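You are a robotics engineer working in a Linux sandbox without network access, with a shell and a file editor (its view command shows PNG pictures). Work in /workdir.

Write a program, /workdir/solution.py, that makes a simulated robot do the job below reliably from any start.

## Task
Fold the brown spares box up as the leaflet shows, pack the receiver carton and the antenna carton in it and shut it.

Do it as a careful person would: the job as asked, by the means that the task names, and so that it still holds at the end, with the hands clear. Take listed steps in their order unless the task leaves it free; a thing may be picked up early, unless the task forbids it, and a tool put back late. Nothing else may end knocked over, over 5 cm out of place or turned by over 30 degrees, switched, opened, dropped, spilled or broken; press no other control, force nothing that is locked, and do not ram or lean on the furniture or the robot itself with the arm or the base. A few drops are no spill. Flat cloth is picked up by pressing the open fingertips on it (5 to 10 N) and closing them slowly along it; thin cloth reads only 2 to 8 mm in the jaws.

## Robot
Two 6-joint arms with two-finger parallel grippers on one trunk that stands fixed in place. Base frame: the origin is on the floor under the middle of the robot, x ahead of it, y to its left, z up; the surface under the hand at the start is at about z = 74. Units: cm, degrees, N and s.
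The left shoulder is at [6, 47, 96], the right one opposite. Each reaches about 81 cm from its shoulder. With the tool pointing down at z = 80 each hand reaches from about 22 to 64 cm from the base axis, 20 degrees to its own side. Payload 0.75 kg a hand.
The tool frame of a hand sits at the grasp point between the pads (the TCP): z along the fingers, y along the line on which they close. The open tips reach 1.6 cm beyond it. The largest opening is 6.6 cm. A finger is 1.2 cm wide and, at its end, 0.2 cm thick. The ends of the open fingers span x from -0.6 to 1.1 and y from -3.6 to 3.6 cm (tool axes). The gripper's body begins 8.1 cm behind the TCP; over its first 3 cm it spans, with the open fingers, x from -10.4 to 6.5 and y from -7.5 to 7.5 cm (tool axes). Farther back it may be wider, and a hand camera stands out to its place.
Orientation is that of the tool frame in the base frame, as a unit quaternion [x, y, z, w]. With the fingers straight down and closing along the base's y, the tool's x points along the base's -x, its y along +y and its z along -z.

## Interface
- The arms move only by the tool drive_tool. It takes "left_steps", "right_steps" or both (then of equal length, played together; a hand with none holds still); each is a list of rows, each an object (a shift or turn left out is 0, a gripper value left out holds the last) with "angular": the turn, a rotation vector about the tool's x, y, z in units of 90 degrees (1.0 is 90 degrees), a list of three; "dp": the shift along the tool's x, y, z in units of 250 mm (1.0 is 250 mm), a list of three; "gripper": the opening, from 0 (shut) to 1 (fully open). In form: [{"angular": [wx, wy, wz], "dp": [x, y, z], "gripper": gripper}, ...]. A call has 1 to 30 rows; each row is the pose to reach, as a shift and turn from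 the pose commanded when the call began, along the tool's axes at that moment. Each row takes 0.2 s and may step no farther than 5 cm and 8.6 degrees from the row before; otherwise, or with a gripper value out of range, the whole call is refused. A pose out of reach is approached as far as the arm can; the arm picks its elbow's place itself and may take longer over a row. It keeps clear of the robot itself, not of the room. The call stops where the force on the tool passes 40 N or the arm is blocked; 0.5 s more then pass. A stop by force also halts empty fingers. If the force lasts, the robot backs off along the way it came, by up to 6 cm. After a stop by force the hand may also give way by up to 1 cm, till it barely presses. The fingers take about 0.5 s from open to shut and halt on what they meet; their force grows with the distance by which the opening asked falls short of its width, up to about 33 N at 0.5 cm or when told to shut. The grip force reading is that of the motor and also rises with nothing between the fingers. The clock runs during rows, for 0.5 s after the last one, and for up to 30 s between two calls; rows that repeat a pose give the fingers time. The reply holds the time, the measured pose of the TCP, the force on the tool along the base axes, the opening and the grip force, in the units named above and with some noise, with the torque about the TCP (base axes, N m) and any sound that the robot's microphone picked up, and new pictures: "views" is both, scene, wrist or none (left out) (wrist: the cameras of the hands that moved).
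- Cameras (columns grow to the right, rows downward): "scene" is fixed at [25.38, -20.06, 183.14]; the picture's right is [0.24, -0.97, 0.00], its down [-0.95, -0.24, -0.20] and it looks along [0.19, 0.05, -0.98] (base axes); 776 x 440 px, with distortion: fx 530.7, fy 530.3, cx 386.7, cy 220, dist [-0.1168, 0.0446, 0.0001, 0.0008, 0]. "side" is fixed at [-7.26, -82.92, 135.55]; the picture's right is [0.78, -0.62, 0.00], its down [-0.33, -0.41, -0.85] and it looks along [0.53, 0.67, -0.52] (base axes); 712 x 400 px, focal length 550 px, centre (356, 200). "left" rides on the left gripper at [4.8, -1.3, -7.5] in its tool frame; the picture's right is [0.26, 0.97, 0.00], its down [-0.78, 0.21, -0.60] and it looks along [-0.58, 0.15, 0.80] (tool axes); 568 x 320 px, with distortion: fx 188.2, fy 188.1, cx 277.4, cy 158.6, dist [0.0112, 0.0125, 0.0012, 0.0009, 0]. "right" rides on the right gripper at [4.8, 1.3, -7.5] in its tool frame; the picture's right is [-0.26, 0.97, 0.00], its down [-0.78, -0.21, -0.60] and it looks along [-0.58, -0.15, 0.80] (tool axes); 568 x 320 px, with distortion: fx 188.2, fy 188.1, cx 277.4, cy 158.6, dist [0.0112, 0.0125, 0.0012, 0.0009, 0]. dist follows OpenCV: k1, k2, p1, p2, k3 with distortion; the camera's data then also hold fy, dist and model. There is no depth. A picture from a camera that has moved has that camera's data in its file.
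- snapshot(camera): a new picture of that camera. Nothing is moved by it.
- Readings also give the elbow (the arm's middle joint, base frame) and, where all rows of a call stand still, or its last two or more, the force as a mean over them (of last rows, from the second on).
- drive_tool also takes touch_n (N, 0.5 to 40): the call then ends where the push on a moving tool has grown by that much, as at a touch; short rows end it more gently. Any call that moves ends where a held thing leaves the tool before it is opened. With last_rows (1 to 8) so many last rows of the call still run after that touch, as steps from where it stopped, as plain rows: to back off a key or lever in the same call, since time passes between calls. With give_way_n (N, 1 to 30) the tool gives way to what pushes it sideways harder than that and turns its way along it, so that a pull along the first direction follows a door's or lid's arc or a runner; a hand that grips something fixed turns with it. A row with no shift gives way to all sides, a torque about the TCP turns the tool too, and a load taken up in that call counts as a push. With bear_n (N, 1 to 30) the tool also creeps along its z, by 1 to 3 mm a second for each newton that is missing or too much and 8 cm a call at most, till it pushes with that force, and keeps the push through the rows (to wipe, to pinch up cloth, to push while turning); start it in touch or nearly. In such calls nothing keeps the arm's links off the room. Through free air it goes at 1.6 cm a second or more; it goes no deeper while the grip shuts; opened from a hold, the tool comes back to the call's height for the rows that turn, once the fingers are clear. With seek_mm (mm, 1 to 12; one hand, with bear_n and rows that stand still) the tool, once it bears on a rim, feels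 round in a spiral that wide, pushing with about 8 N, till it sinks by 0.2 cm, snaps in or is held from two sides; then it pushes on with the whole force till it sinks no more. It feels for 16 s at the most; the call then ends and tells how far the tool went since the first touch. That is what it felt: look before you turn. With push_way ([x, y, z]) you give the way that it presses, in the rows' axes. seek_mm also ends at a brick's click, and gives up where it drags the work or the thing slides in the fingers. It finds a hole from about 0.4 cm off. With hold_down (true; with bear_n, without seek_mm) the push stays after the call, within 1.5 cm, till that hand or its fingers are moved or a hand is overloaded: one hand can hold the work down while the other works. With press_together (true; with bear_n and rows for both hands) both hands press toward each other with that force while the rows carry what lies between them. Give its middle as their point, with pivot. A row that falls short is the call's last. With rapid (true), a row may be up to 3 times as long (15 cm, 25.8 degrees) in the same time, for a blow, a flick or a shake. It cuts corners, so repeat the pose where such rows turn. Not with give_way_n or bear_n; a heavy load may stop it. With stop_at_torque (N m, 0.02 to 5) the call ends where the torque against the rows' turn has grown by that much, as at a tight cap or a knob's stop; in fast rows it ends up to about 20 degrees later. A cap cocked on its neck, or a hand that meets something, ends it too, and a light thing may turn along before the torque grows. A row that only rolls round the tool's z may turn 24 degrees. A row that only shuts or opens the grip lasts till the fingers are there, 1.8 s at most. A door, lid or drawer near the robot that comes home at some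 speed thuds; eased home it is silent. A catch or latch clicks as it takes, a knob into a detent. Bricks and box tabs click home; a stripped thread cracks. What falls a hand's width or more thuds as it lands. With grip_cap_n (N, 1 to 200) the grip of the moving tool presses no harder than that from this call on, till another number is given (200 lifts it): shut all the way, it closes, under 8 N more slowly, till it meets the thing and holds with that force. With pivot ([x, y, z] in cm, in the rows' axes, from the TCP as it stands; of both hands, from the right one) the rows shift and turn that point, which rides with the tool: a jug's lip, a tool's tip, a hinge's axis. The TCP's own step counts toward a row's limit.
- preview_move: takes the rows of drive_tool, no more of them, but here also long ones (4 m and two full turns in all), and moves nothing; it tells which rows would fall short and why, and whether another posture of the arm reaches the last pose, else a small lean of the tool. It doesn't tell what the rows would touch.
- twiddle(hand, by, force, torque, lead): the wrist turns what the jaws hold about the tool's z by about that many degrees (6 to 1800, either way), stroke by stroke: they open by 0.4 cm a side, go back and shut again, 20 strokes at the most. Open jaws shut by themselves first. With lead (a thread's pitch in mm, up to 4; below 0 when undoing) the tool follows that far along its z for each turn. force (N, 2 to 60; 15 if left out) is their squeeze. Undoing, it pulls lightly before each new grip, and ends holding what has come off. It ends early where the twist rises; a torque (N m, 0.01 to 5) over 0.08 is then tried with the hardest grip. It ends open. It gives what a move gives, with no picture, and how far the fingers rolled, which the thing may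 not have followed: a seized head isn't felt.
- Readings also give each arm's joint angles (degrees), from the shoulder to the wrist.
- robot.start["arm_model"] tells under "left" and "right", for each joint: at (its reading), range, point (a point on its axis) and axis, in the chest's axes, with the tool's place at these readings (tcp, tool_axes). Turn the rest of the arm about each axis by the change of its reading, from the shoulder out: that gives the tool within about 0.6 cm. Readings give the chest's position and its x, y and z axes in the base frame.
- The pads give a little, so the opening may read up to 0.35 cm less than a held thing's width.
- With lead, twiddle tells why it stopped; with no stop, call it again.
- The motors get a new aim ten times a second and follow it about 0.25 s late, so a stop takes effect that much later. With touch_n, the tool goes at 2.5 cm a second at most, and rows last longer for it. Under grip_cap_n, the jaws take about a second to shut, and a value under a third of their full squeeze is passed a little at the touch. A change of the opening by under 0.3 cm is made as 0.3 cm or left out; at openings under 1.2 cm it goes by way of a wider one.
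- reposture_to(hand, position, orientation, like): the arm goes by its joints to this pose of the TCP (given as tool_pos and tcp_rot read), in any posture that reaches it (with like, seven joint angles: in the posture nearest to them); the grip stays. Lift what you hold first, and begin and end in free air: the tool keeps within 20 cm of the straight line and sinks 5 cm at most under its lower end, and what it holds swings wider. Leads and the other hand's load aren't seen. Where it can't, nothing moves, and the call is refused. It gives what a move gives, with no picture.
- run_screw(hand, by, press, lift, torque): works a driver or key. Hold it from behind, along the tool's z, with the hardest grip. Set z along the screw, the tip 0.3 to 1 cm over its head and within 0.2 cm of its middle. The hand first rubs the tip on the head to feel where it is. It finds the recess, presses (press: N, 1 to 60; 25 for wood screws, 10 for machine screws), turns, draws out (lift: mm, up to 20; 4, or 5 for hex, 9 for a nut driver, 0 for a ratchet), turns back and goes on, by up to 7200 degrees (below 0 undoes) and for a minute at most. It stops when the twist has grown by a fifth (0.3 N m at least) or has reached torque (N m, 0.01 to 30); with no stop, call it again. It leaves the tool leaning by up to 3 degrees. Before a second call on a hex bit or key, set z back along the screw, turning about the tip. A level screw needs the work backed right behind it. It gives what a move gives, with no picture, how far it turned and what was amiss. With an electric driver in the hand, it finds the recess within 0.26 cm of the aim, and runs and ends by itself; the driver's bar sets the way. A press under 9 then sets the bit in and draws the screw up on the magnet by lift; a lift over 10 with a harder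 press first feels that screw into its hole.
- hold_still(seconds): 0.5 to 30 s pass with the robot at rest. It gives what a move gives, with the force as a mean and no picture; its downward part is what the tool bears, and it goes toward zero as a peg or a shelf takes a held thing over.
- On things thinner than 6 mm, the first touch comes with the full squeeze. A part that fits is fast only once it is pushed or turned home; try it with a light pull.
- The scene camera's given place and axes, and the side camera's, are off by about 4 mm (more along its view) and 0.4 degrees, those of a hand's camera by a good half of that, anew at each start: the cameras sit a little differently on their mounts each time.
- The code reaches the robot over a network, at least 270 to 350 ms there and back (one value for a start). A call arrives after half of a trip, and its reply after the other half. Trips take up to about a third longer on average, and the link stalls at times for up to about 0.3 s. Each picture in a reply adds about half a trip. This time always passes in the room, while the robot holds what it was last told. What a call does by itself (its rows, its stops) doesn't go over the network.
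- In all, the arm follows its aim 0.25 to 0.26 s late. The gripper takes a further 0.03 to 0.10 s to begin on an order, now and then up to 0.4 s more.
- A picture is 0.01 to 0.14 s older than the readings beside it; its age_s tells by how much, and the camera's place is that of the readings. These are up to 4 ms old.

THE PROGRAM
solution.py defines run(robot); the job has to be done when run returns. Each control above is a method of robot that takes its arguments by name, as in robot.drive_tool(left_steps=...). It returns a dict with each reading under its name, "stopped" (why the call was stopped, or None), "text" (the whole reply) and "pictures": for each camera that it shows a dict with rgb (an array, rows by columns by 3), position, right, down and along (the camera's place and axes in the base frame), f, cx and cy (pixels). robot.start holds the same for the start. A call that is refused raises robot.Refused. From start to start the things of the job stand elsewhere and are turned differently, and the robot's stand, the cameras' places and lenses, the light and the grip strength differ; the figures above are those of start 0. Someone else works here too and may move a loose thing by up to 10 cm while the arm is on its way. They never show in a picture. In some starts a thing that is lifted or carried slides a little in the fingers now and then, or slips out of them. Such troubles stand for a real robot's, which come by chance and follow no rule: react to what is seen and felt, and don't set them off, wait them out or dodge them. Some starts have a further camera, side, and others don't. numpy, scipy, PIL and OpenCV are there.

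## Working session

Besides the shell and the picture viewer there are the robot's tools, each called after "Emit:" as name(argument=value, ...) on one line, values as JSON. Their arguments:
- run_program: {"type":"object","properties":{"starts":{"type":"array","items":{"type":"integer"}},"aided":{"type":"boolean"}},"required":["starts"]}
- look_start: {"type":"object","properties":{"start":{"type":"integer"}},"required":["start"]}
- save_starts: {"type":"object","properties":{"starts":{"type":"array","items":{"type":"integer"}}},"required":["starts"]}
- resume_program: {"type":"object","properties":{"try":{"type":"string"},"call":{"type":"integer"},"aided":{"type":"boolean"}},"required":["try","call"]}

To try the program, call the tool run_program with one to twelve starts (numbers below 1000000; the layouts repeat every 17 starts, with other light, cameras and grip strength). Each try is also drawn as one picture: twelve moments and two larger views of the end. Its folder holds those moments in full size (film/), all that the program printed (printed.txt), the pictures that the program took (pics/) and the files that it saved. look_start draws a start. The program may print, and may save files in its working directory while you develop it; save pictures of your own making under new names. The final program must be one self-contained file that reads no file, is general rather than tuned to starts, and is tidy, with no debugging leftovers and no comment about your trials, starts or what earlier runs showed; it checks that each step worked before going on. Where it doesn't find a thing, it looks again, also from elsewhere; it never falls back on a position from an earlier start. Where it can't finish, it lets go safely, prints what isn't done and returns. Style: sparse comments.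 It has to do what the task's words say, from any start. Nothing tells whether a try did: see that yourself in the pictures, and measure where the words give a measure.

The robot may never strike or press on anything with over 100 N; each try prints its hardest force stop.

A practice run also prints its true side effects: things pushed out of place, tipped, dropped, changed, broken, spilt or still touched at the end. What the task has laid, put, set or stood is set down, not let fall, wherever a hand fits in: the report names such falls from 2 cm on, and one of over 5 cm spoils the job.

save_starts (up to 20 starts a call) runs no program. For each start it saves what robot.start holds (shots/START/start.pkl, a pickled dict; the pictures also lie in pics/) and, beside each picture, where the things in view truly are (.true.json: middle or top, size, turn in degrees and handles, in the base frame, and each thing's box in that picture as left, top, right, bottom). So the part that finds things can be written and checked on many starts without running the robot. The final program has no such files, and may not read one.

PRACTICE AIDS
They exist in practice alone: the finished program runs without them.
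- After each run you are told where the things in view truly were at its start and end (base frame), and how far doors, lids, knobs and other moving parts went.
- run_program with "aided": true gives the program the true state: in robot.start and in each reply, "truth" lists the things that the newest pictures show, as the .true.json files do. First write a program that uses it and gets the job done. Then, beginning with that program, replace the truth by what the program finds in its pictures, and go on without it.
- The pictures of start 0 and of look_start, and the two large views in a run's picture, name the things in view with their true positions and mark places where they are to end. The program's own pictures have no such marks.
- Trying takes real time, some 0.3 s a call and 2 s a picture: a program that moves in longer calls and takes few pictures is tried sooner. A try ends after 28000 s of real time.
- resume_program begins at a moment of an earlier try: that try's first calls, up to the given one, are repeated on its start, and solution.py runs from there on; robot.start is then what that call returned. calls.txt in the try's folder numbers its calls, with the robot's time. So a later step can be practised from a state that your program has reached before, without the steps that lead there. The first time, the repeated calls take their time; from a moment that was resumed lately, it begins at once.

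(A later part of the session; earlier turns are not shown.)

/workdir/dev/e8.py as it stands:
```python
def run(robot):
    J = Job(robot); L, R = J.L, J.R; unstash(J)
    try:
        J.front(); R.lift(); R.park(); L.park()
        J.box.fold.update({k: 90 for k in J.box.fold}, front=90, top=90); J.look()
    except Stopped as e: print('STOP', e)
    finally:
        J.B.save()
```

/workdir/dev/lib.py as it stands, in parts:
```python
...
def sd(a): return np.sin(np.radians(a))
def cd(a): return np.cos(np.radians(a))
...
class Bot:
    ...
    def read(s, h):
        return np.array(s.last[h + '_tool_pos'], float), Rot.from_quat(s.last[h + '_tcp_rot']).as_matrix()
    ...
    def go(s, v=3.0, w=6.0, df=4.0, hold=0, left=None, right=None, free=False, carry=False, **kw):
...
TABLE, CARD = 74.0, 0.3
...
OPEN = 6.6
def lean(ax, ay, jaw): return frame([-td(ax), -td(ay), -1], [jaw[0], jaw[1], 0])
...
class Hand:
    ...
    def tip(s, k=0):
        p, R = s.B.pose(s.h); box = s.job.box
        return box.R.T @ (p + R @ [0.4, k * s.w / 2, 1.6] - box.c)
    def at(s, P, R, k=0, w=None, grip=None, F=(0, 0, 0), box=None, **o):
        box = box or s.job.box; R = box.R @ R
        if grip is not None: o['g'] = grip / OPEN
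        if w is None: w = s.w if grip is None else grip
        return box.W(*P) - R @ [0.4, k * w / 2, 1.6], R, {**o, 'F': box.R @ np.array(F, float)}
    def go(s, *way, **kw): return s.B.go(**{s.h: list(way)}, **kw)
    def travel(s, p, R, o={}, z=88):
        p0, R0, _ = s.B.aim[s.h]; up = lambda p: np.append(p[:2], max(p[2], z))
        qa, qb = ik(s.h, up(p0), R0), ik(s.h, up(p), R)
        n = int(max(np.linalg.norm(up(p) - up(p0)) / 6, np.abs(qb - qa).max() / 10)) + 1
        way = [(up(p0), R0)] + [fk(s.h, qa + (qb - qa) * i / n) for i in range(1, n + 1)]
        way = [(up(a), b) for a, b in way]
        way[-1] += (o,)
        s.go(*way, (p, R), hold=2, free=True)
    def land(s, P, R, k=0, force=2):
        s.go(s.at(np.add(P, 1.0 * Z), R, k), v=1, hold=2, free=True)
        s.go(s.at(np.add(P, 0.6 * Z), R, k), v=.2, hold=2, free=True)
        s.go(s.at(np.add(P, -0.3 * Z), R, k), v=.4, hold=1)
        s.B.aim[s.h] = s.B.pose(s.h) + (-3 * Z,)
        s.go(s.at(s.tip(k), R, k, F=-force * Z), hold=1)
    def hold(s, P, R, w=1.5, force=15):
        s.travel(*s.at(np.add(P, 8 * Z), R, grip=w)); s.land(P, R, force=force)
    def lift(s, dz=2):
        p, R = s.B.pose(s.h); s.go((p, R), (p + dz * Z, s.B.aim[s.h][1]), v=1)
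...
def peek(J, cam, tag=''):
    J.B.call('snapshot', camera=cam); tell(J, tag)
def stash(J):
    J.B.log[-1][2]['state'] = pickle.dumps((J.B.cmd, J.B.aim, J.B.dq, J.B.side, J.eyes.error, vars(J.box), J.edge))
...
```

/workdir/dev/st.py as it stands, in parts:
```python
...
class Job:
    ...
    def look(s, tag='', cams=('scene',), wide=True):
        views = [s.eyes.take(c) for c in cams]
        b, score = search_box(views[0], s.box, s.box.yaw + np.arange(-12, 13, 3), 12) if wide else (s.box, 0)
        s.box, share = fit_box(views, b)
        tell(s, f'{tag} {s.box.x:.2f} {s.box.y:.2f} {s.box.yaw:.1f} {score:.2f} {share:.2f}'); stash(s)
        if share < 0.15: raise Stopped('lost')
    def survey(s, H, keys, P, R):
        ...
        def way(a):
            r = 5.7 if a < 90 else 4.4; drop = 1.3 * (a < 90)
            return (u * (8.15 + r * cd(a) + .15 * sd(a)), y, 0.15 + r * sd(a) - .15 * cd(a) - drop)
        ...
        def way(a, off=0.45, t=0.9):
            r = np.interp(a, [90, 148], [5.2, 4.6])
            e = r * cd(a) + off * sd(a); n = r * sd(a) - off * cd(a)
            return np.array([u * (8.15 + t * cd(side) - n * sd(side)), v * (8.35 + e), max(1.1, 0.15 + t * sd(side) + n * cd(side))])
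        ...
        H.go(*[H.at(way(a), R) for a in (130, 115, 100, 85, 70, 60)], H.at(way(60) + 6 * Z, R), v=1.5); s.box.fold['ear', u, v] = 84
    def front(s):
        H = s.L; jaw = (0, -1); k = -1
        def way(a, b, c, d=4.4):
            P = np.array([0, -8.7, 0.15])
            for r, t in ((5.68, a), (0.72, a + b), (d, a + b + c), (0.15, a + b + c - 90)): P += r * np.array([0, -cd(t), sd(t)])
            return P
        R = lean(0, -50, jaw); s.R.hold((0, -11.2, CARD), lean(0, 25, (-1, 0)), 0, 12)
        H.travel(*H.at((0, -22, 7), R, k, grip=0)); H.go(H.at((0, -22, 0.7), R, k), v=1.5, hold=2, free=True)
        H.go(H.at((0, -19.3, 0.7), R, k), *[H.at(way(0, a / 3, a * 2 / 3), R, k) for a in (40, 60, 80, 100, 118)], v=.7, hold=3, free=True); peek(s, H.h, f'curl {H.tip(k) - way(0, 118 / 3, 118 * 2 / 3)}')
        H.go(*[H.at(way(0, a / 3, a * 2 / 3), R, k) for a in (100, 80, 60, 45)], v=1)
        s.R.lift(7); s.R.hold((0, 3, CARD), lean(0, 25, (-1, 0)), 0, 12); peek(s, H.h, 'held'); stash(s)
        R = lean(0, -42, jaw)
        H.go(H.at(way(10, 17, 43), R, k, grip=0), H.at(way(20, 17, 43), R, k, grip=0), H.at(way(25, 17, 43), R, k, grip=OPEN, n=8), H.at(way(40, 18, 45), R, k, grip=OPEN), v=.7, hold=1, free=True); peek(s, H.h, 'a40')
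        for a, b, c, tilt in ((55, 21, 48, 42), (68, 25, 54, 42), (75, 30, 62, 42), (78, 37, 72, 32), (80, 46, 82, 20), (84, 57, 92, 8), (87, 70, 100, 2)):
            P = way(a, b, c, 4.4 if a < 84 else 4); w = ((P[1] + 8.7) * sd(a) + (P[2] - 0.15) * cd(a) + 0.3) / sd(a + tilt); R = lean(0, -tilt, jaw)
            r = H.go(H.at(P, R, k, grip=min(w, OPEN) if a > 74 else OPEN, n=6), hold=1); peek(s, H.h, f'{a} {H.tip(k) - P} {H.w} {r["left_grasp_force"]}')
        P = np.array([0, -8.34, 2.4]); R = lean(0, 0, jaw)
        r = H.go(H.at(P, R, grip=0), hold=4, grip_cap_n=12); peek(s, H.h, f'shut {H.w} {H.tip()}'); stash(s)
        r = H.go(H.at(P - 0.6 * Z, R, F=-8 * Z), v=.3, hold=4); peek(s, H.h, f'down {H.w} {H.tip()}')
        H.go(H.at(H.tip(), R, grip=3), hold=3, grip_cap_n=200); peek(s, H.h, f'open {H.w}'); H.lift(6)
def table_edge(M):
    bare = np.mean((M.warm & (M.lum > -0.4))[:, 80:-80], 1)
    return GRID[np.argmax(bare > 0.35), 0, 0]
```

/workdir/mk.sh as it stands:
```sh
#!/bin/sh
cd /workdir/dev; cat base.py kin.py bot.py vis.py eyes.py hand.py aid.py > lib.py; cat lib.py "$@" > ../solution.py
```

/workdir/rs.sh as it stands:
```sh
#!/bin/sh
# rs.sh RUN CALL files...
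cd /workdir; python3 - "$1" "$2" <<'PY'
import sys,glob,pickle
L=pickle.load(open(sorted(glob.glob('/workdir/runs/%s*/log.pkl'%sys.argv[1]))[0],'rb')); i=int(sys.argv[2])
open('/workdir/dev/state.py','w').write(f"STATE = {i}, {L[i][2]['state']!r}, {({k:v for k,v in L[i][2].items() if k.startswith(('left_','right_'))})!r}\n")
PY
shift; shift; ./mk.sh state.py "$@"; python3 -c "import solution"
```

Emit:
resume_program(try="runs/025_start10", call=275, aided=true)

```text
start 10: the program ran to its end; ended at 783 s after 46 calls; force stops 0; side effects: none; picture: runs/028_start10/film.png
truly, at the start (base frame, cm): brown spares box middle [40.5, 1.8, 74.1], turned 164.0 degrees; receiver carton middle [33.3, 29.1, 74.8], turned -5.0 degrees; brown spares box inside top [40.5, 1.6, 74.3], turned 164.0 degrees; antenna carton middle [49.5, 30.0, 74.8], turned -103.0 degrees; brown spares box back wall middle [37.4, -9.3, 74.1], turned to -0.0 degrees (shut 90.0, open 0.0); brown spares box right back ear middle [26.9, -6.0, 74.1], turned to 0.0 degrees (shut 90.0, open 0.0); brown spares box right side middle [29.9, 4.8, 74.1], turned to -0.0 degrees (shut 90.0, open 0.0); brown spares box left back ear middle [48.0, -12.1, 74.1], turned to 0.0 degrees (shut 90.0, open 0.0); brown spares box left side middle [51.1, -1.3, 74.1], turned to -0.0 degrees (shut 90.0, open 0.0); brown spares box lid middle [34.3, -19.9, 74.1], turned to 0.0 degrees (shut 90.0, open 0.0); brown spares box right lid wing middle [24.7, -17.5, 74.1], turned to 0.0 degrees (shut 90.0, open 0.0); brown spares box front wall middle [43.7, 12.8, 74.1], turned to -0.0 degrees (shut 90.0, open 0.0); brown spares box right front ear middle [33.1, 15.6, 74.1], turned to -0.0 degrees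 (shut 90.0, open 0.0); brown spares box wall top middle [44.6, 15.9, 74.1], turned to -0.0 degrees (shut 90.0, open 0.0); brown spares box left lid wing middle [43.8, -23.0, 74.1], turned to 0.0 degrees (shut 90.0, open 0.0); brown spares box left front ear middle [54.2, 9.5, 74.1], turned to -0.0 degrees (shut 90.0, open 0.0)
truly, at the end (base frame, cm): brown spares box middle [39.4, -1.8, 74.1], turned 176.0 degrees; receiver carton middle [33.3, 29.1, 74.8], turned -5.0 degrees; brown spares box inside top [39.4, -2.0, 74.3], turned 176.0 degrees; antenna carton middle [49.5, 30.0, 74.8], turned -103.0 degrees; brown spares box lid flap middle [37.4, -34.8, 74.2], turned to 0.0 degrees (shut 90.0, open 0.0); brown spares box right lid wing middle [28.1, -24.0, 74.2], turned to 0.3 degrees (shut 90.0, open 0.0); brown spares box lid middle [38.0, -24.3, 74.1], turned to -0.0 degrees (shut 90.0, open 0.0); orange t-shirt middle [48.4, -67.2, 78.0], its own corners (two of the hem, then the upper outer ends) [[49.3, -55.4, 74.2], [50.2, -68.3, 74.2], [38.0, -57.1, 74.2], [55.4, -59.9, 74.1]], the middle of its top edge [46.0, -80.5, 74.5], 13% lying open; grey cell spacer middle [54.0, 48.5, 75.0], turned -90.0 degrees; brown spares box inner wall middle [40.4, 14.3, 76.8], turned to 66.9 degrees (shut 90.0, open 0.0); brown spares box left lid wing middle [47.9, -25.3, 74.2], turned to 0.2 degrees (shut 90.0, open 0.0); brown spares box wall top middle [40.3, 12.9, 74.2], turned to 1.0 degrees (shut 90.0, open 0.0); brown spares box right front ear middle [33.8, 7.4, 77.7], turned to 79.3 degrees (shut 90.0, open 0.0); brown spares box right back ear middle [32.7, -10.3, 77.7], turned to 79.6 degrees (shut 90.0, open 0.0); brown spares box back wall middle [38.7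, -13.3, 74.1], turned to 0.0 degrees (shut 90.0, open 0.0); brown spares box front wall middle [40.1, 9.7, 74.2], turned to 0.0 degrees (shut 90.0, open 0.0)
truly, parts that move: brown spares box back wall turns from 90 (shut) to 0 (open) degrees: -0 at the start, -0.1 to 0.1 on the way, 0 at the end; brown spares box right back ear turns from 90 (shut) to 0 (open) degrees: 0 at the start, 0 to 79.7 on the way, 79.6 at the end; brown spares box right side turns from 90 (shut) to 0 (open) degrees: -0 at the start, -0 to 73.6 on the way, 73.6 at the end; brown spares box left back ear turns from 90 (shut) to 0 (open) degrees: 0 at the start, 0 to 78.8 on the way, 78.7 at the end; brown spares box left side turns from 90 (shut) to 0 (open) degrees: -0 at the start, -0 to 76.1 on the way, 76 at the end; brown spares box lid turns from 90 (shut) to 0 (open) degrees: 0 at the start, -0.1 to 0 on the way, -0 at the end; brown spares box right lid wing turns from 90 (shut) to 0 (open) degrees: 0 at the start, 0 to 0.3 on the way, 0.3 at the end; brown spares box front wall turns from 90 (shut) to 0 (open) degrees: -0 at the start, -0 to 9.4 on the way, 0 at the end
[285] curl [-0.33 -0.58 -0.13] | 39.1 -2.2 176.0  inn=102 top=12 EFf=81 ENf=79 SF=76 SN=74 EFb=79 ENb=80
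[293] held | 39.4 -1.9 176.0  inn=55 ENb=80 EFb=79 SN=74 SF=76 ENf=79 EFf=81
[295] a40 | 39.4 -1.9 176.0  inn=61 top=2 ENb=80 EFb=79 fro=2 ENf=79 SN=74 SF=76 EFf=81
[297] 55 [-0.19 -0.21  0.17] 6.59 0.9 | 39.4 -1.9 176.0  inn=88 top=6 ENb=80 EFb=79 fro=6 EFf=81 ENf=79 SN=74 SF=76
[299] 68 [-0.34 -0.47  0.01] 6.59 0.2 | 39.4 -1.9 176.0  inn=118 fro=9 EFf=81 top=10 ENf=79 ENb=80 EFb=79 SN=74 SF=76
[301] 75 [0.19 0.27 0.21] 5.7 0.1 | 39.4 -1.9 176.0  ENf=79 EFf=81 ENb=80 EFb=79 inn=67 SN=74 SF=76
[303] 78 [0.2  0.18 0.18] 5.3 0.0 | 39.4 -1.9 176.0  ENf=79 EFf=81 ENb=80 EFb=79 inn=67 SN=74 SF=76
[305] 80 [0.05 0.07 0.08] 4.4 0.0 | 39.4 -1.9 176.0  EFf=81 ENf=79 ENb=80 EFb=79 inn=67 SN=74 SF=76
[307] 84 [-0.01  0.02  0.08] 3.1 0.0 | 39.4 -1.9 176.0  EFf=81 ENf=79 ENb=80 EFb=79 inn=67 SN=74 SF=76
[309] 87 [-0.03  0.07  0.16] 1.79 0.0 | 39.4 -1.9 176.0  EFf=81 ENf=79 ENb=80 EFb=79 inn=67 SN=74 SF=76
[311] shut 0.0 [-0.08 -8.23  2.53] | 39.4 -1.9 176.0  EFf=81 ENf=79 ENb=80 EFb=79 inn=67 SN=74 SF=76
[313] down 0.0 [ 0.52 -8.83  0.77] | 39.4 -1.9 176.0  ENf=79 EFf=81 ENb=80 inn=67 EFb=79 SN=74 SF=76
[315] open 3.01 | 39.4 -1.9 176.0  ENf=79 EFf=81 inn=67 ENb=80 EFb=79 SN=74 SF=76
[321]  38.53 -1.72 178.1 0.57 0.57 | 39.4 -1.8 176.0  inn=67 ENf=79 ENb=80
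```

```bash
cd /workdir
python3 - <<'E'
s=open('dev/st.py').read()
a=s.index("        R = lean(0, -50, jaw); s.R.hold("); b=s.index("            P = way(a, b, c, 4.4 if")
s=s[:a]+'''        R = lean(0, -50, jaw); s.R.hold((0, 3, CARD), lean(0, 25, (-1, 0)), 0, 12)
        H.travel(*H.at((0, -22, 7), R, k, grip=0)); H.go(H.at((0, -22, 0.7), R, k), v=1.5, hold=2, free=True)
        H.go(H.at((0, -19.3, 0.7), R, k), H.at(way(15, 3, 20), R, k), H.at(way(30, 4, 22), R, k), v=.7, hold=1, free=True)
        R = lean(0, -42, jaw)
        H.go(H.at(way(45, 5, 23), R, k, grip=0), H.at(way(50, 5, 24), R, k, grip=OPEN, n=8), *[H.at(way(*a), R, k, grip=OPEN) for a in ((65, 6, 24), (80, 6, 24), (91, 9, 28))], v=.7, hold=1, free=True); peek(s, H.h, 'up')
        for a, b, c, tilt in ((92, 12, 42, 42), (92, 13, 58, 42), (79, 13, 70, 42), (79, 15, 88, 36), (81, 22, 104, 24), (84, 35, 116, 10), (87, 50, 120, 2)):
'''+s[b:]
s=s.replace("way(a, b, c, 4.4 if a < 84 else 4)","way(a, b, c)").replace("grip=min(w, OPEN) if a > 74 else OPEN","grip=min(w, OPEN) if a + b + c > 175 else OPEN")
open('dev/st.py','w').write(s)
E
./rs.sh 025 275 st.py e8.py
```

```text
(no output)
```

Emit:
resume_program(try="runs/025_start10", call=275, aided=true)

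```text
start 10: the program ran to its end; ended at 736 s after 23 calls; force stops 1, the hardest at 40 N; side effects: spares box is still touched; spares box roll is still touched; spares box inner is still touched; picture: runs/029_start10/film.png
truly, at the start (base frame, cm): brown spares box middle [40.5, 1.8, 74.1], turned 164.0 degrees; receiver carton middle [33.3, 29.1, 74.8], turned -5.0 degrees; brown spares box inside top [40.5, 1.6, 74.3], turned 164.0 degrees; antenna carton middle [49.5, 30.0, 74.8], turned -103.0 degrees; brown spares box back wall middle [37.4, -9.3, 74.1], turned to -0.0 degrees (shut 90.0, open 0.0); brown spares box right back ear middle [26.9, -6.0, 74.1], turned to 0.0 degrees (shut 90.0, open 0.0); brown spares box right side middle [29.9, 4.8, 74.1], turned to -0.0 degrees (shut 90.0, open 0.0); brown spares box left back ear middle [48.0, -12.1, 74.1], turned to 0.0 degrees (shut 90.0, open 0.0); brown spares box left side middle [51.1, -1.3, 74.1], turned to -0.0 degrees (shut 90.0, open 0.0); brown spares box lid middle [34.3, -19.9, 74.1], turned to 0.0 degrees (shut 90.0, open 0.0); brown spares box right lid wing middle [24.7, -17.5, 74.1], turned to 0.0 degrees (shut 90.0, open 0.0); brown spares box front wall middle [43.7, 12.8, 74.1], turned to -0.0 degrees (shut 90.0, open 0.0); brown spares box right front ear middle [33.1, 15.6, 74.1], turned to -0.0 degrees (shut 90.0, open 0.0); brown spares box wall top middle [44.6, 15.9, 74.1], turned to -0.0 degrees (shut 90.0, open 0.0); brown spares box left lid wing middle [43.8, -23.0, 74.1], turned to 0.0 degrees (shut 90.0, open 0.0); brown spares box left front ear middle [54.2, 9.5, 74.1], turned to -0.0 degrees (shut 90.0, open 0.0)
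truly, at the end (base frame, cm): brown spares box middle [39.7, -2.3, 74.1], turned 176.0 degrees; receiver carton middle [33.3, 29.1, 74.8], turned -5.0 degrees; brown spares box inside top [39.7, -2.5, 74.3], turned 176.0 degrees; antenna carton middle [49.5, 30.0, 74.8], turned -103.0 degrees; brown spares box inner wall middle [40.0, 2.8, 80.6], turned to 66.6 degrees (shut 90.0, open 0.0); brown spares box wall top middle [40.2, 5.7, 80.2], turned to 15.6 degrees (shut 90.0, open 0.0); brown spares box front wall middle [40.2, 6.1, 77.0], turned to 94.5 degrees (shut 90.0, open 0.0); brown spares box left front ear middle [46.3, 4.5, 77.6], turned to 112.1 degrees (shut 90.0, open 0.0); brown spares box right front ear middle [34.0, 5.3, 77.6], turned to 112.0 degrees (shut 90.0, open 0.0); brown spares box back wall middle [38.9, -13.8, 74.2], turned to 0.1 degrees (shut 90.0, open 0.0); brown spares box right back ear middle [33.1, -10.8, 77.6], turned to 79.5 degrees (shut 90.0, open 0.0); brown spares box left back ear middle [45.1, -11.6, 77.6], turned to 78.7 degrees (shut 90.0, open 0.0); brown spares box right side middle [30.9, -1.8, 76.9], turned to 76.4 degrees (shut 90.0, open 0.0); brown spares box left side middle [48.5, -2.9, 76.9], turned to 76.3 degrees (shut 90.0, open 0.0); brown spares box lid middle [38.2, -24.8, 74.2], turned to -0.1 degrees (shut 90.0, open 0.0); brown spares box right lid wing middle [28.3, -24.5, 74.2], turned to 0.3 degrees (shut 90.0, open 0.0)
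truly, parts that move: brown spares box back wall turns from 90 (shut) to 0 (open) degrees: -0 at the start, -0 to 0.3 on the way, 0.1 at the end; brown spares box right back ear turns from 90 (shut) to 0 (open) degrees: 0 at the start, 0 to 79.7 on the way, 79.5 at the end; brown spares box right side turns from 90 (shut) to 0 (open) degrees: -0 at the start, -0 to 76.4 on the way, 76.4 at the end; brown spares box left back ear turns from 90 (shut) to 0 (open) degrees: 0 at the start, 0 to 78.8 on the way, 78.7 at the end; brown spares box left side turns from 90 (shut) to 0 (open) degrees: -0 at the start, -0 to 76.3 on the way, 76.3 at the end; brown spares box lid turns from 90 (shut) to 0 (open) degrees: 0 at the start, -0.3 to 0 on the way, -0.1 at the end; brown spares box right lid wing turns from 90 (shut) to 0 (open) degrees: 0 at the start, 0 to 0.3 on the way, 0.3 at the end; brown spares box front wall turns from 90 (shut) to 0 (open) degrees: -0 at the start, -0 to 96.1 on the way, 94.5 at the end
[287] up | 39.4 -1.9 177.0  inn=28 top=9 fro=93 ENb=80 EFb=79 EFf=100 ENf=98 SN=73 SF=75
[289] 92 [0.04 0.07 0.18] 6.54 0.1 | 39.4 -1.9 177.0  top=14 inn=36 fro=95 ENf=108 EFf=111 ENb=80 EFb=79 SN=73 SF=74
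[291] 92 [0.   0.13 0.36] 6.59 1.0 | 39.4 -1.9 177.0  top=20 inn=44 fro=96 EFf=114 ENf=113 ENb=80 EFb=79 SN=72 SF=72
[293] 79 [0.24 0.66 0.57] 6.59 1.3 | 39.4 -1.9 177.0  top=17 inn=43 fro=94 ENf=105 EFf=104 ENb=80 EFb=79 SN=72 SF=72
[295] 79 [0.22 0.58 1.13] 5.31 0.5 | 39.4 -1.9 177.0  top=19 inn=51 fro=96 ENf=111 EFf=111 ENb=80 EFb=79 SN=74 SF=74
[297] 81 [-0.19  0.92  2.49] 4.46 1.8 | 39.6 -2.2 176.0  top=19 inn=59 fro=96 ENf=114 EFf=114 ENb=80 EFb=79 SN=75 SF=75
STOP stopped in row 7 (left hand): the force on the tool passed its limit at 40 N (the readings are from after the stop); the commanded pose is now the measured one
```

```bash
cd /workdir; python3 - <<'E'
s=open('dev/st.py').read()
s=s.replace("R = lean(0, -50, jaw); s.R.hold((0, 3, CARD), lean(0, 25, (-1, 0)), 0, 12)","s.brace(); R = lean(0, -50, jaw)")
s=s.replace("((92, 12, 42, 42), (92, 13, 58, 42), (79, 13, 70, 42), (79, 15, 88, 36), (81, 22, 104, 24), (84, 35, 116, 10), (87, 50, 120, 2))","((91, 12, 42, 42), (91, 13, 60, 42), (89, 15, 76, 40), (85, 18, 92, 32), (84, 25, 106, 22), (85, 35, 116, 10), (87, 50, 120, 2))")
s=s.replace("    def front(s):",'''    def brace(s):
        H = s.R; R = lean(0, 25, (-1, 0)); P = np.array([3.9, 2.5, CARD])
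        H.travel(*H.at(P + 8 * Z, R, 1, grip=OPEN)); H.land(P, R, 1, 14); P = H.tip(1); w = 8.2 - P[0]
        H.go(H.at(P, R, 1, grip=w, F=-14 * Z, n=6), hold=2); peek(s, H.h, f'braced {H.tip(1)} {H.tip(-1)}')
    def front(s):''')
open('dev/st.py','w').write(s)
E
./rs.sh 025 275 st.py e8.py
```

```text
(no output)
```

Emit:
resume_program(try="runs/025_start10", call=275, aided=true)

```text
start 10: the program ran to its end; ended at 746 s after 31 calls; force stops 1, the hardest at 43 N; side effects: spares box is still touched; spares box front is still touched; spares box inner is still touched; spares box right side is still touched; picture: runs/030_start10/film.png
truly, at the start (base frame, cm): brown spares box middle [40.5, 1.8, 74.1], turned 164.0 degrees; receiver carton middle [33.3, 29.1, 74.8], turned -5.0 degrees; brown spares box inside top [40.5, 1.6, 74.3], turned 164.0 degrees; antenna carton middle [49.5, 30.0, 74.8], turned -103.0 degrees; brown spares box back wall middle [37.4, -9.3, 74.1], turned to -0.0 degrees (shut 90.0, open 0.0); brown spares box right back ear middle [26.9, -6.0, 74.1], turned to 0.0 degrees (shut 90.0, open 0.0); brown spares box right side middle [29.9, 4.8, 74.1], turned to -0.0 degrees (shut 90.0, open 0.0); brown spares box left back ear middle [48.0, -12.1, 74.1], turned to 0.0 degrees (shut 90.0, open 0.0); brown spares box left side middle [51.1, -1.3, 74.1], turned to -0.0 degrees (shut 90.0, open 0.0); brown spares box lid middle [34.3, -19.9, 74.1], turned to 0.0 degrees (shut 90.0, open 0.0); brown spares box right lid wing middle [24.7, -17.5, 74.1], turned to 0.0 degrees (shut 90.0, open 0.0); brown spares box front wall middle [43.7, 12.8, 74.1], turned to -0.0 degrees (shut 90.0, open 0.0);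 brown spares box right front ear middle [33.1, 15.6, 74.1], turned to -0.0 degrees (shut 90.0, open 0.0); brown spares box wall top middle [44.6, 15.9, 74.1], turned to -0.0 degrees (shut 90.0, open 0.0); brown spares box left lid wing middle [43.8, -23.0, 74.1], turned to 0.0 degrees (shut 90.0, open 0.0); brown spares box left front ear middle [54.2, 9.5, 74.1], turned to -0.0 degrees (shut 90.0, open 0.0)
truly, at the end (base frame, cm): brown spares box middle [39.4, -1.8, 74.1], turned 176.0 degrees; receiver carton middle [33.3, 29.1, 74.8], turned -5.0 degrees; brown spares box inside top [39.4, -2.0, 74.3], turned 176.0 degrees; antenna carton middle [49.5, 30.0, 74.8], turned -103.0 degrees; brown spares box inner wall middle [39.8, 3.9, 79.7], turned to 94.9 degrees (shut 90.0, open 0.0); brown spares box wall top middle [40.0, 6.7, 80.2], turned to 10.4 degrees (shut 90.0, open 0.0); brown spares box right side middle [30.9, -1.2, 77.0], turned to 82.9 degrees (shut 90.0, open 0.0); brown spares box front wall middle [40.0, 6.8, 77.0], turned to 90.5 degrees (shut 90.0, open 0.0); brown spares box right back ear middle [33.2, -10.3, 77.3], turned to 79.5 degrees (shut 90.0, open 0.0); brown spares box left front ear middle [45.7, 6.0, 77.4], turned to 91.0 degrees (shut 90.0, open 0.0); brown spares box right front ear middle [34.5, 6.8, 77.3], turned to 90.8 degrees (shut 90.0, open 0.0); brown spares box back wall middle [38.6, -13.3, 74.2], turned to 0.0 degrees (shut 90.0, open 0.0); brown spares box left side middle [48.0, -2.5, 77.0], turned to 81.6 degrees (shut 90.0, open 0.0); brown spares box left back ear middle [44.5, -11.1, 77.4], turned to 78.6 degrees (shut 90.0, open 0.0); brown spares box right lid wing middle [27.9, -24.0, 74.2], turned to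 0.3 degrees (shut 90.0, open 0.0); brown spares box lid middle [37.8, -24.3, 74.2], turned to -0.0 degrees (shut 90.0, open 0.0)
truly, parts that move: brown spares box back wall turns from 90 (shut) to 0 (open) degrees: -0 at the start, -0 to 0.2 on the way, 0 at the end; brown spares box right back ear turns from 90 (shut) to 0 (open) degrees: 0 at the start, 0 to 79.7 on the way, 79.5 at the end; brown spares box right side turns from 90 (shut) to 0 (open) degrees: -0 at the start, -0 to 84.4 on the way, 82.9 at the end; brown spares box left back ear turns from 90 (shut) to 0 (open) degrees: 0 at the start, 0 to 78.8 on the way, 78.6 at the end; brown spares box left side turns from 90 (shut) to 0 (open) degrees: -0 at the start, -0 to 82.4 on the way, 81.6 at the end; brown spares box lid turns from 90 (shut) to 0 (open) degrees: 0 at the start, -0.2 to 0 on the way, -0 at the end; brown spares box right lid wing turns from 90 (shut) to 0 (open) degrees: 0 at the start, 0 to 0.3 on the way, 0.3 at the end; brown spares box front wall turns from 90 (shut) to 0 (open) degrees: -0 at the start, -0 to 93.7 on the way, 90.5 at the end
[283] braced [4.03 2.03 0.48] [8.49 2.1  0.48] | 39.0 -1.8 177.0  SN=83 ENb=80 ENf=79 EFb=79 SF=76 EFf=81 inn=14
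[289] up | 39.2 -1.7 177.0  inn=31 top=11 SN=83 ENb=80 fro=91 EFf=93 ENf=97 EFb=79 SF=75
[291] 91 [-0.05 -0.06  0.2 ] 6.58 0.0 | 39.2 -1.7 177.0  inn=42 top=14 SN=83 fro=92 ENb=80 EFf=96 ENf=103 SF=76 EFb=79
[293] 91 [-0.3  -0.11  0.5 ] 6.59 0.1 | 39.2 -1.7 177.0  top=15 inn=51 SN=82 fro=93 ENb=80 EFf=103 ENf=123 SF=76 EFb=79
[295] 89 [-0.52 -0.2   0.72] 6.37 1.2 | 39.2 -1.7 176.0  top=15 inn=62 fro=94 SN=82 ENb=80 EFf=105 ENf=127 SF=76 EFb=79
[297] 85 [-0.64  0.1   1.32] 5.39 2.4 | 39.3 -1.8 176.0  top=13 inn=72 fro=94 SN=82 ENb=80 EFf=106 ENf=126 SF=77 EFb=79
[299] 84 [-0.7   0.65  2.35] 4.74 14.3 | 39.3 -1.8 176.0  top=10 inn=81 fro=93 SN=82 ENb=80 EFf=105 ENf=121 SF=79 EFb=79
[301] 85 [-0.79  1.4   3.31] 4.29 27.6 | 39.4 -1.8 176.0  inn=91 top=5 SN=82 fro=93 ENb=80 EFf=104 ENf=113 SF=80 EFb=79
[303] 87 [-0.82  2.26  3.86] 4.0 27.6 | 39.4 -1.9 176.0  inn=96 top=4 SN=83 fro=92 ENb=80 EFf=102 ENf=109 SF=82 EFb=79
[305] shut 3.98 [-0.86 -7.11  5.7 ] | 39.4 -1.9 176.0  inn=95 top=8 SN=84 fro=92 ENb=80 EFf=102 ENf=109 SF=82 EFb=79
STOP stopped in row 5 (left hand): the force on the tool passed its limit at 43 N (the readings are from after the stop); the commanded pose is now the measured one
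```

```bash
cd /workdir; python3 - <<'E'
s=open('dev/st.py').read()
a=s.index("    def brace("); b=s.index("    def front(")
s=s[:a]+'''    def brace(s):
        H = s.R; R = lean(0, 25, (-1, 0)); P = np.array([3.9, 2.5, CARD])
        H.travel(*H.at(P + 8 * Z, R, 1, grip=OPEN)); H.land(P, R, 1, 16); P = H.tip(1); w = 8.4 - P[0]; R = lean(-9, 25, (-1, 0))
        H.go(H.at(P, R, 1, grip=w + 1, F=-16 * Z, n=4), hold=1); peek(s, H.h, f'braced {H.tip(1)} {H.tip(-1)}')
        for d in (0.4, 0, -0.6):
            r = H.go(H.at(P, R, 1, max(w + d, w), grip=w + d, F=-16 * Z, n=2), hold=4, grip_cap_n=7); peek(s, H.h, f'braced {H.tip(1)} {H.tip(-1)} {r["right_grasp_force"]}')
        stash(s)
'''+s[b:]
s=s.replace("        for a, b, c, tilt in ((91,","        stash(s)\n        for a, b, c, tilt in ((91,")
open('dev/st.py','w').write(s)
E
./rs.sh 025 275 st.py e8.py
```

```text
(no output)
```

Emit:
resume_program(try="runs/025_start10", call=275, aided=true)

```text
start 10: the program ran to its end; ended at 783 s after 47 calls; force stops 0; side effects: none; picture: runs/031_start10/film.png
truly, at the start (base frame, cm): brown spares box middle [40.5, 1.8, 74.1], turned 164.0 degrees; receiver carton middle [33.3, 29.1, 74.8], turned -5.0 degrees; brown spares box inside top [40.5, 1.6, 74.3], turned 164.0 degrees; antenna carton middle [49.5, 30.0, 74.8], turned -103.0 degrees; brown spares box back wall middle [37.4, -9.3, 74.1], turned to -0.0 degrees (shut 90.0, open 0.0); brown spares box right back ear middle [26.9, -6.0, 74.1], turned to 0.0 degrees (shut 90.0, open 0.0); brown spares box right side middle [29.9, 4.8, 74.1], turned to -0.0 degrees (shut 90.0, open 0.0); brown spares box left back ear middle [48.0, -12.1, 74.1], turned to 0.0 degrees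 (shut 90.0, open 0.0); brown spares box left side middle [51.1, -1.3, 74.1], turned to -0.0 degrees (shut 90.0, open 0.0); brown spares box lid middle [34.3, -19.9, 74.1], turned to 0.0 degrees (shut 90.0, open 0.0); brown spares box right lid wing middle [24.7, -17.5, 74.1], turned to 0.0 degrees (shut 90.0, open 0.0); brown spares box front wall middle [43.7, 12.8, 74.1], turned to -0.0 degrees (shut 90.0, open 0.0); brown spares box right front ear middle [33.1, 15.6, 74.1], turned to -0.0 degrees (shut 90.0, open 0.0); brown spares box wall top middle [44.6, 15.9, 74.1], turned to -0.0 degrees (shut 90.0, open 0.0); brown spares box left lid wing middle [43.8, -23.0, 74.1], turned to 0.0 degrees (shut 90.0, open 0.0); brown spares box left front ear middle [54.2, 9.5, 74.1], turned to -0.0 degrees (shut 90.0, open 0.0)
truly, at the end (base frame, cm): brown spares box middle [40.9, -2.4, 74.2], turned 179.0 degrees; receiver carton middle [33.3, 29.1, 74.8], turned -5.0 degrees; brown spares box inside top [40.9, -2.6, 74.3], turned 179.0 degrees; antenna carton middle [49.5, 30.0, 74.8], turned -103.0 degrees; brown spares box lid flap middle [40.5, -35.5, 74.2], turned to 0.0 degrees (shut 90.0, open 0.0); brown spares box right lid wing middle [30.7, -25.2, 74.2], turned to 0.3 degrees (shut 90.0, open 0.0); brown spares box lid middle [40.6, -25.0, 74.1], turned to 0.0 degrees (shut 90.0, open 0.0); orange t-shirt middle [48.4, -67.2, 78.0], its own corners (two of the hem, then the upper outer ends) [[49.3, -55.4, 74.2], [50.2, -68.3, 74.2], [38.0, -57.1, 74.2], [55.4, -59.9, 74.1]], the middle of its top edge [46.0, -80.5, 74.5], 13% lying open; grey cell spacer middle [54.0, 48.5, 75.0], turned -90.0 degrees; brown spares box left lid wing middle [50.6, -25.4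, 74.2], turned to 0.3 degrees (shut 90.0, open 0.0); brown spares box wall top middle [41.0, 9.8, 79.0], turned to 27.7 degrees (shut 90.0, open 0.0); brown spares box inner wall middle [41.0, 7.4, 80.6], turned to 72.2 degrees (shut 90.0, open 0.0); brown spares box right back ear middle [34.8, -11.3, 77.6], turned to 79.0 degrees (shut 90.0, open 0.0); brown spares box right front ear middle [35.1, 6.5, 77.6], turned to 79.5 degrees (shut 90.0, open 0.0); brown spares box back wall middle [40.8, -14.0, 74.2], turned to -0.0 degrees (shut 90.0, open 0.0); brown spares box front wall middle [41.0, 8.0, 76.4], turned to 52.0 degrees (shut 90.0, open 0.0)
truly, parts that move: brown spares box back wall turns from 90 (shut) to 0 (open) degrees: -0 at the start, -0.2 to 3.7 on the way, -0 at the end; brown spares box right back ear turns from 90 (shut) to 0 (open) degrees: 0 at the start, 0 to 79.7 on the way, 79 at the end; brown spares box right side turns from 90 (shut) to 0 (open) degrees: -0 at the start, -0 to 92 on the way, 78.6 at the end; brown spares box left back ear turns from 90 (shut) to 0 (open) degrees: 0 at the start, 0 to 78.8 on the way, 78.1 at the end; brown spares box left side turns from 90 (shut) to 0 (open) degrees: -0 at the start, -0 to 87.6 on the way, 79.5 at the end; brown spares box lid turns from 90 (shut) to 0 (open) degrees: 0 at the start, -0.1 to 0.1 on the way, 0 at the end; brown spares box right lid wing turns from 90 (shut) to 0 (open) degrees: 0 at the start, 0 to 0.3 on the way, 0.3 at the end; brown spares box front wall turns from 90 (shut) to 0 (open) degrees: -0 at the start, -0 to 90.5 on the way, 52 at the end
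[283] braced [4.   2.19 0.52] [9.4  2.57 1.21] | 38.9 -2.1 177.0  SN=82 ENb=80 ENf=79 EFb=79 SF=76 EFf=81 inn=14
[285] braced [3.98 2.19 0.51] [8.98 2.57 1.15] 0.0 | 38.9 -2.1 177.0  SN=87 ENb=80 ENf=79 EFb=79 SF=76 EFf=81 inn=14
[287] braced [3.98 2.15 0.5 ] [8.6  2.52 1.08] 0.0 | 39.0 -2.1 177.0  SN=90 ENb=80 ENf=79 EFb=79 SF=76 EFf=81 inn=14
[289] braced [3.9  2.12 0.5 ] [8.34 2.47 1.06] 7.9 | 39.0 -2.1 177.0  SN=92 ENb=80 ENf=79 EFb=79 SF=76 EFf=81 inn=14
[295] up | 39.2 -1.9 178.0  inn=31 top=9 SN=92 ENb=80 fro=90 EFf=92 ENf=90 EFb=79 SF=75
[297] 91 [-0.04 -0.    0.21] 6.54 0.0 | 39.2 -1.9 178.0  inn=44 top=13 SN=92 fro=90 ENb=80 EFf=92 ENf=90 SF=76 EFb=79
[299] 91 [-0.09 -0.09  0.46] 6.59 0.8 | 39.2 -1.9 178.0  top=11 inn=60 SN=92 fro=90 ENb=80 EFf=92 ENf=90 SF=76 EFb=79
[301] 89 [-0.33 -0.1   0.6 ] 6.38 2.0 | 39.2 -2.0 177.0  top=10 inn=74 fro=90 SN=92 ENb=80 EFf=92 ENf=90 SF=77 EFb=79
  left the tool
[303] 85 [-0.47 -0.03  0.59] 5.2 7.6 | 39.4 -2.1 177.0  top=8 inn=91 fro=90 SN=92 ENb=80 EFf=91 ENf=90 SF=79 EFb=79
  left the tool
[305] 84 [-0.81  0.36  1.32] 4.24 0.7 | 39.5 -2.3 177.0  top=10 inn=101 fro=90 SN=91 EFf=91 ENb=80 ENf=90 SF=81 EFb=79
  left the tool
[308] 85 [-1.19  0.74  1.99] 3.02 2.5 | 39.9 -2.7 177.0  top=15 inn=113 fro=90 SN=88 EFf=91 ENb=79 ENf=90 SF=83 EFb=78
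[310] 87 [-1.17  1.18  2.11] 2.3 21.4 | 39.8 -2.7 177.0  top=29 inn=118 fro=90 SN=88 EFf=90 ENb=79 ENf=90 SF=85 EFb=78
[312] shut 1.66 [-1.02 -7.74  3.72] | 39.8 -2.6 177.0  top=38 inn=124 fro=90 SN=87 EFf=90 ENb=79 ENf=90 SF=87 EFb=78
[314] down 0.91 [-0.61 -8.31  2.07] | 39.7 -2.4 178.0  inn=121 fro=90 top=58 SN=88 EFf=90 ENf=90 ENb=79 SF=88 EFb=78
[316] open 3.02 | 40.0 -1.3 178.0 t1 inn=113 fro=89 top=43 SN=87 ENb=79 ENf=90 EFf=90 SF=87 EFb=78
[322]  38.81 -2.68 183.5 0.60 0.32 | 40.9 -2.4 179.0  top=28 inn=72 ENb=79 ENf=80 fro=52
```

```bash
cd /workdir
python3 - <<'E'
s=open('dev/st.py').read()
a=s.index("    def brace("); b=s.index("def table_edge")
s=s[:a]+'''    def brace(s):
        H = s.R; R = lean(0, 60, (1, 0)); P = np.array([0, 4.2, 6.0])
        H.travel(*H.at(P + 5 * Z, R, grip=OPEN)); H.go(H.at(P + 1.5 * Z, R), v=1, hold=2, free=True)
        for z, w, f in ((6.3, 6.6, 0), (5.9, 6.6, 2), (5.5, 5.6, 3), (5.2, 4.6, 4), (4.9, 3.6, 6), (4.9, 3.0, 12)):
            r = H.go(H.at((0, 4.2, z), R, grip=w, F=-f * Z, n=3), hold=2); peek(s, H.h, f'braced {H.tip()} {H.w} {r["right_grasp_force"]}')
        peek(s, 'left'); stash(s)
    def chain(s, a, b, c, d=4.4):
        P = np.array([0, -8.7, 0.15])
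        for r, t in ((5.68, a), (0.72, a + b), (d, a + b + c), (0.15, a + b + c - 90)): P += r * np.array([0, -cd(t), sd(t)])
        return P
    def front(s):
        H = s.L; jaw = (0, -1); k = -1; way = s.chain; R = lean(0, -50, jaw)
        s.R.hold((0, 3, CARD), lean(0, 25, (-1, 0)), 0, 12)
        H.travel(*H.at((0, -22, 7), R, k, grip=0)); H.go(H.at((0, -22, 0.7), R, k), v=1.5, hold=2, free=True)
        H.go(H.at((0, -19.3, 0.7), R, k), *[H.at(way(*a), R, k) for a in ((15, 3, 20), (30, 4, 22), (45, 5, 23), (65, 6, 24), (82, 6, 24))], v=.8, hold=1, free=True); peek(s, H.h, 'up')
        H.go(*[H.at(way(*a), R, k) for a in ((65, 3, 18), (45, 0, 14), (30, 0, 14))], v=1.5, hold=1, free=True)
        s.R.lift(8); peek(s, H.h, 'rest'); stash(s)
    def roll(s):
        H = s.L; jaw = (0, -1); k = -1; way = s.chain; R = lean(0, -42, jaw)
        s.brace()
        H.go(H.at(way(42, 0, 14, 2.8), R, k, grip=0), H.at(way(55, 3, 18, 2.8), R, k, grip=0), H.at(way(62, 4, 20, 2.8), R, k, grip=6, n=8), *[H.at(way(*a, 2.8), R, k, grip=6) for a in ((75, 6, 24), (89, 9, 28))], v=.8, hold=1, free=True); peek(s, H.h, 'up')
        for a, b, c, d, tilt in ((90, 25, 36, 2.8, 42), (90, 50, 40, 2.8, 40), (89, 72, 47, 2.8, 25), (89, 82, 62, 3, 12), (89, 82, 82, 3.5, 3)):
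            P = way(a, b, c, d); w = ((P[1] + 8.7) * sd(a) + (P[2] - 0.15) * cd(a) + 0.3) / sd(a + tilt); R = lean(0, -tilt, jaw)
            r = H.go(H.at(P, R, k, grip=min(w, 6) if a + b + c > 175 else 6, n=6), hold=1); peek(s, H.h, f'{a} {H.tip(k) - P} {H.w} {r["left_grasp_force"]}')
        P = np.array([0, -8.34, 2.2]); R = lean(0, 0, jaw)
        r = H.go(H.at(P, R, grip=0), hold=4, grip_cap_n=10); peek(s, H.h, f'shut {H.w} {H.tip()}'); stash(s)
        H.go(H.at(H.tip(), R, grip=2.4), hold=3, grip_cap_n=200); peek(s, H.h, f'open {H.w}'); H.lift(6)
'''+s[b:]
open('dev/st.py','w').write(s)
s=open('dev/e8.py').read().replace("J.front(); ","J.front(); J.roll(); ");open('dev/e8.py','w').write(s)
E
./rs.sh 025 275 st.py e8.py
```

```text
(no output)
```

Emit:
resume_program(try="runs/025_start10", call=275, aided=true)

```text
start 10: the program ran to its end; ended at 796 s after 53 calls; force stops 0; side effects: none; picture: runs/032_start10/film.png
truly, at the start (base frame, cm): brown spares box middle [40.5, 1.8, 74.1], turned 164.0 degrees; receiver carton middle [33.3, 29.1, 74.8], turned -5.0 degrees; brown spares box inside top [40.5, 1.6, 74.3], turned 164.0 degrees; antenna carton middle [49.5, 30.0, 74.8], turned -103.0 degrees; brown spares box back wall middle [37.4, -9.3, 74.1], turned to -0.0 degrees (shut 90.0, open 0.0); brown spares box right back ear middle [26.9, -6.0, 74.1], turned to 0.0 degrees (shut 90.0, open 0.0); brown spares box right side middle [29.9, 4.8, 74.1], turned to -0.0 degrees (shut 90.0, open 0.0); brown spares box left back ear middle [48.0, -12.1, 74.1], turned to 0.0 degrees (shut 90.0, open 0.0); brown spares box left side middle [51.1, -1.3, 74.1], turned to -0.0 degrees (shut 90.0, open 0.0); brown spares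 box lid middle [34.3, -19.9, 74.1], turned to 0.0 degrees (shut 90.0, open 0.0); brown spares box right lid wing middle [24.7, -17.5, 74.1], turned to 0.0 degrees (shut 90.0, open 0.0); brown spares box front wall middle [43.7, 12.8, 74.1], turned to -0.0 degrees (shut 90.0, open 0.0); brown spares box right front ear middle [33.1, 15.6, 74.1], turned to -0.0 degrees (shut 90.0, open 0.0); brown spares box wall top middle [44.6, 15.9, 74.1], turned to -0.0 degrees (shut 90.0, open 0.0); brown spares box left lid wing middle [43.8, -23.0, 74.1], turned to 0.0 degrees (shut 90.0, open 0.0); brown spares box left front ear middle [54.2, 9.5, 74.1], turned to -0.0 degrees (shut 90.0, open 0.0)
truly, at the end (base frame, cm): brown spares box middle [39.5, -2.2, 74.1], turned 176.0 degrees; receiver carton middle [33.3, 29.1, 74.8], turned -5.0 degrees; brown spares box inside top [39.5, -2.4, 74.3], turned 176.0 degrees; antenna carton middle [49.5, 30.0, 74.8], turned -103.0 degrees; brown spares box lid flap middle [36.9, -35.2, 74.2], turned to 0.0 degrees (shut 90.0, open 0.0); brown spares box right lid wing middle [27.8, -24.2, 74.2], turned to 0.3 degrees (shut 90.0, open 0.0); brown spares box lid middle [37.7, -24.7, 74.2], turned to -0.1 degrees (shut 90.0, open 0.0); orange t-shirt middle [48.4, -67.2, 78.0], its own corners (two of the hem, then the upper outer ends) [[49.3, -55.4, 74.2], [50.2, -68.3, 74.2], [38.0, -57.1, 74.2], [55.4, -59.9, 74.1]], the middle of its top edge [46.0, -80.5, 74.5], 13% lying open; grey cell spacer middle [54.0, 48.5, 75.0], turned -90.0 degrees; brown spares box left lid wing middle [47.6, -25.8, 74.2], turned to 0.2 degrees (shut 90.0, open 0.0); brown spares box inner wall middle [40.4, 9.2, 82.0], turned to 32.0 degrees (shut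 90.0, open 0.0); brown spares box wall top middle [40.4, 10.0, 79.0], turned to 23.0 degrees (shut 90.0, open 0.0); brown spares box right back ear middle [32.7, -11.0, 77.5], turned to 70.8 degrees (shut 90.0, open 0.0); brown spares box right front ear middle [34.3, 7.1, 77.6], turned to 79.5 degrees (shut 90.0, open 0.0); brown spares box back wall middle [38.6, -13.7, 74.2], turned to 0.1 degrees (shut 90.0, open 0.0); brown spares box front wall middle [40.3, 8.2, 76.4], turned to 52.3 degrees (shut 90.0, open 0.0)
truly, parts that move: brown spares box back wall turns from 90 (shut) to 0 (open) degrees: -0 at the start, -0 to 1.3 on the way, 0.1 at the end; brown spares box right back ear turns from 90 (shut) to 0 (open) degrees: 0 at the start, 0 to 80.3 on the way, 70.8 at the end; brown spares box right side turns from 90 (shut) to 0 (open) degrees: -0 at the start, -0 to 85.2 on the way, 77.7 at the end; brown spares box left back ear turns from 90 (shut) to 0 (open) degrees: 0 at the start, 0 to 79 on the way, 70.7 at the end; brown spares box left side turns from 90 (shut) to 0 (open) degrees: -0 at the start, -0 to 84.5 on the way, 79.5 at the end; brown spares box lid turns from 90 (shut) to 0 (open) degrees: 0 at the start, -0.3 to 0 on the way, -0.1 at the end; brown spares box right lid wing turns from 90 (shut) to 0 (open) degrees: 0 at the start, 0 to 0.3 on the way, 0.3 at the end; brown spares box front wall turns from 90 (shut) to 0 (open) degrees: -0 at the start, -0 to 94.2 on the way, 52.3 at the end
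[286] up | 39.3 -2.1 176.0  inn=27 top=8 EFb=79 ENb=80 fro=80 EFf=86 SF=75 ENf=86 SN=73
[289] rest | 39.3 -2.1 176.0  inn=16 fro=39 EFb=79 ENb=80 ENf=79 SF=75 EFf=81 SN=73
[295] braced [-0.18  4.19  6.39] 6.58 0.0 | 39.3 -2.1 176.0  inn=16 ENb=80 EFb=79 fro=39 ENf=79 SN=73 SF=75 EFf=81
[297] braced [-0.38  4.2   5.92] 6.58 0.1 | 39.3 -2.1 176.0  inn=16 ENb=80 EFb=79 fro=39 ENf=79 SF=75 SN=73 EFf=81
[299] braced [-0.26  4.32  5.33] 5.57 0.0 | 39.3 -2.1 176.0  inn=16 ENb=80 EFb=79 fro=39 SN=75 SF=75 ENf=79 EFf=81
[301] braced [-0.43  4.29  5.12] 4.54 0.1 | 39.3 -2.0 176.0  inn=16 EFb=79 ENb=80 fro=39 SF=75 SN=76 ENf=79 EFf=81
[303] braced [-0.39  4.28  4.95] 3.55 0.1 | 39.3 -2.0 176.0  inn=16 ENb=80 EFb=79 fro=39 SN=77 SF=76 ENf=79 EFf=81
[305] braced [-0.39  4.37  4.65] 2.75 0.1 | 39.3 -2.0 176.0  inn=16 ENb=79 EFb=78 fro=39 SN=79 SF=78 ENf=79 EFf=81
[306]  | 39.3 -2.0 176.0  inn=16 ENb=79 EFb=78 fro=39 SN=79 SF=78 ENf=79 EFf=81
[308] up | 39.3 -2.0 176.0 t1 top=7 inn=24 fro=91 EFb=76 ENb=78 EFf=92 ENf=92 SF=79 SN=80
[310] 90 [-0.43 -0.38  0.09] 5.95 0.0 | 39.3 -2.0 176.0 t1 top=21 fro=94 inn=34 EFb=76 ENb=78 EFf=116 ENf=121 SF=79 SN=80
[312] 90 [-0.53 -0.07  0.4 ] 4.77 0.1 | 39.3 -2.0 176.0  top=46 inn=34 fro=94 EFf=112 EFb=74 ENb=76 ENf=116 SF=80 SN=81
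[314] 89 [-0.68  0.09  1.58] 3.82 0.0 | 39.4 -2.1 176.0  top=46 inn=42 fro=93 EFf=113 EFb=72 ENb=76 ENf=120 SF=82 SN=82
[316] 89 [-0.76  0.61  2.67] 3.23 6.7 | 39.4 -2.2 176.0  top=44 inn=48 fro=93 EFf=112 EFb=71 ENb=75 ENf=117 SF=83 SN=83
[318] 89 [-0.83  1.33  3.58] 2.93 19.7 | 39.4 -2.2 176.0  top=37 inn=59 fro=92 EFf=111 EFb=71 ENb=73 ENf=116 SF=83 SN=84
[320] shut 2.94 [-0.85 -7.07  6.08] | 39.5 -2.2 176.0  top=38 inn=59 fro=92 ENb=72 EFf=111 EFb=71 ENf=116 SN=85 SF=84
[322] open 2.51 | 39.5 -2.2 176.0  inn=45 top=35 fro=90 ENb=71 EFb=71 EFf=92 ENf=92 SN=85 SF=84
[328]  39.01 -2.18 176.3 0.59 0.54 | 39.5 -2.2 176.0  inn=32 top=23 ENb=71 ENf=80 fro=52
```

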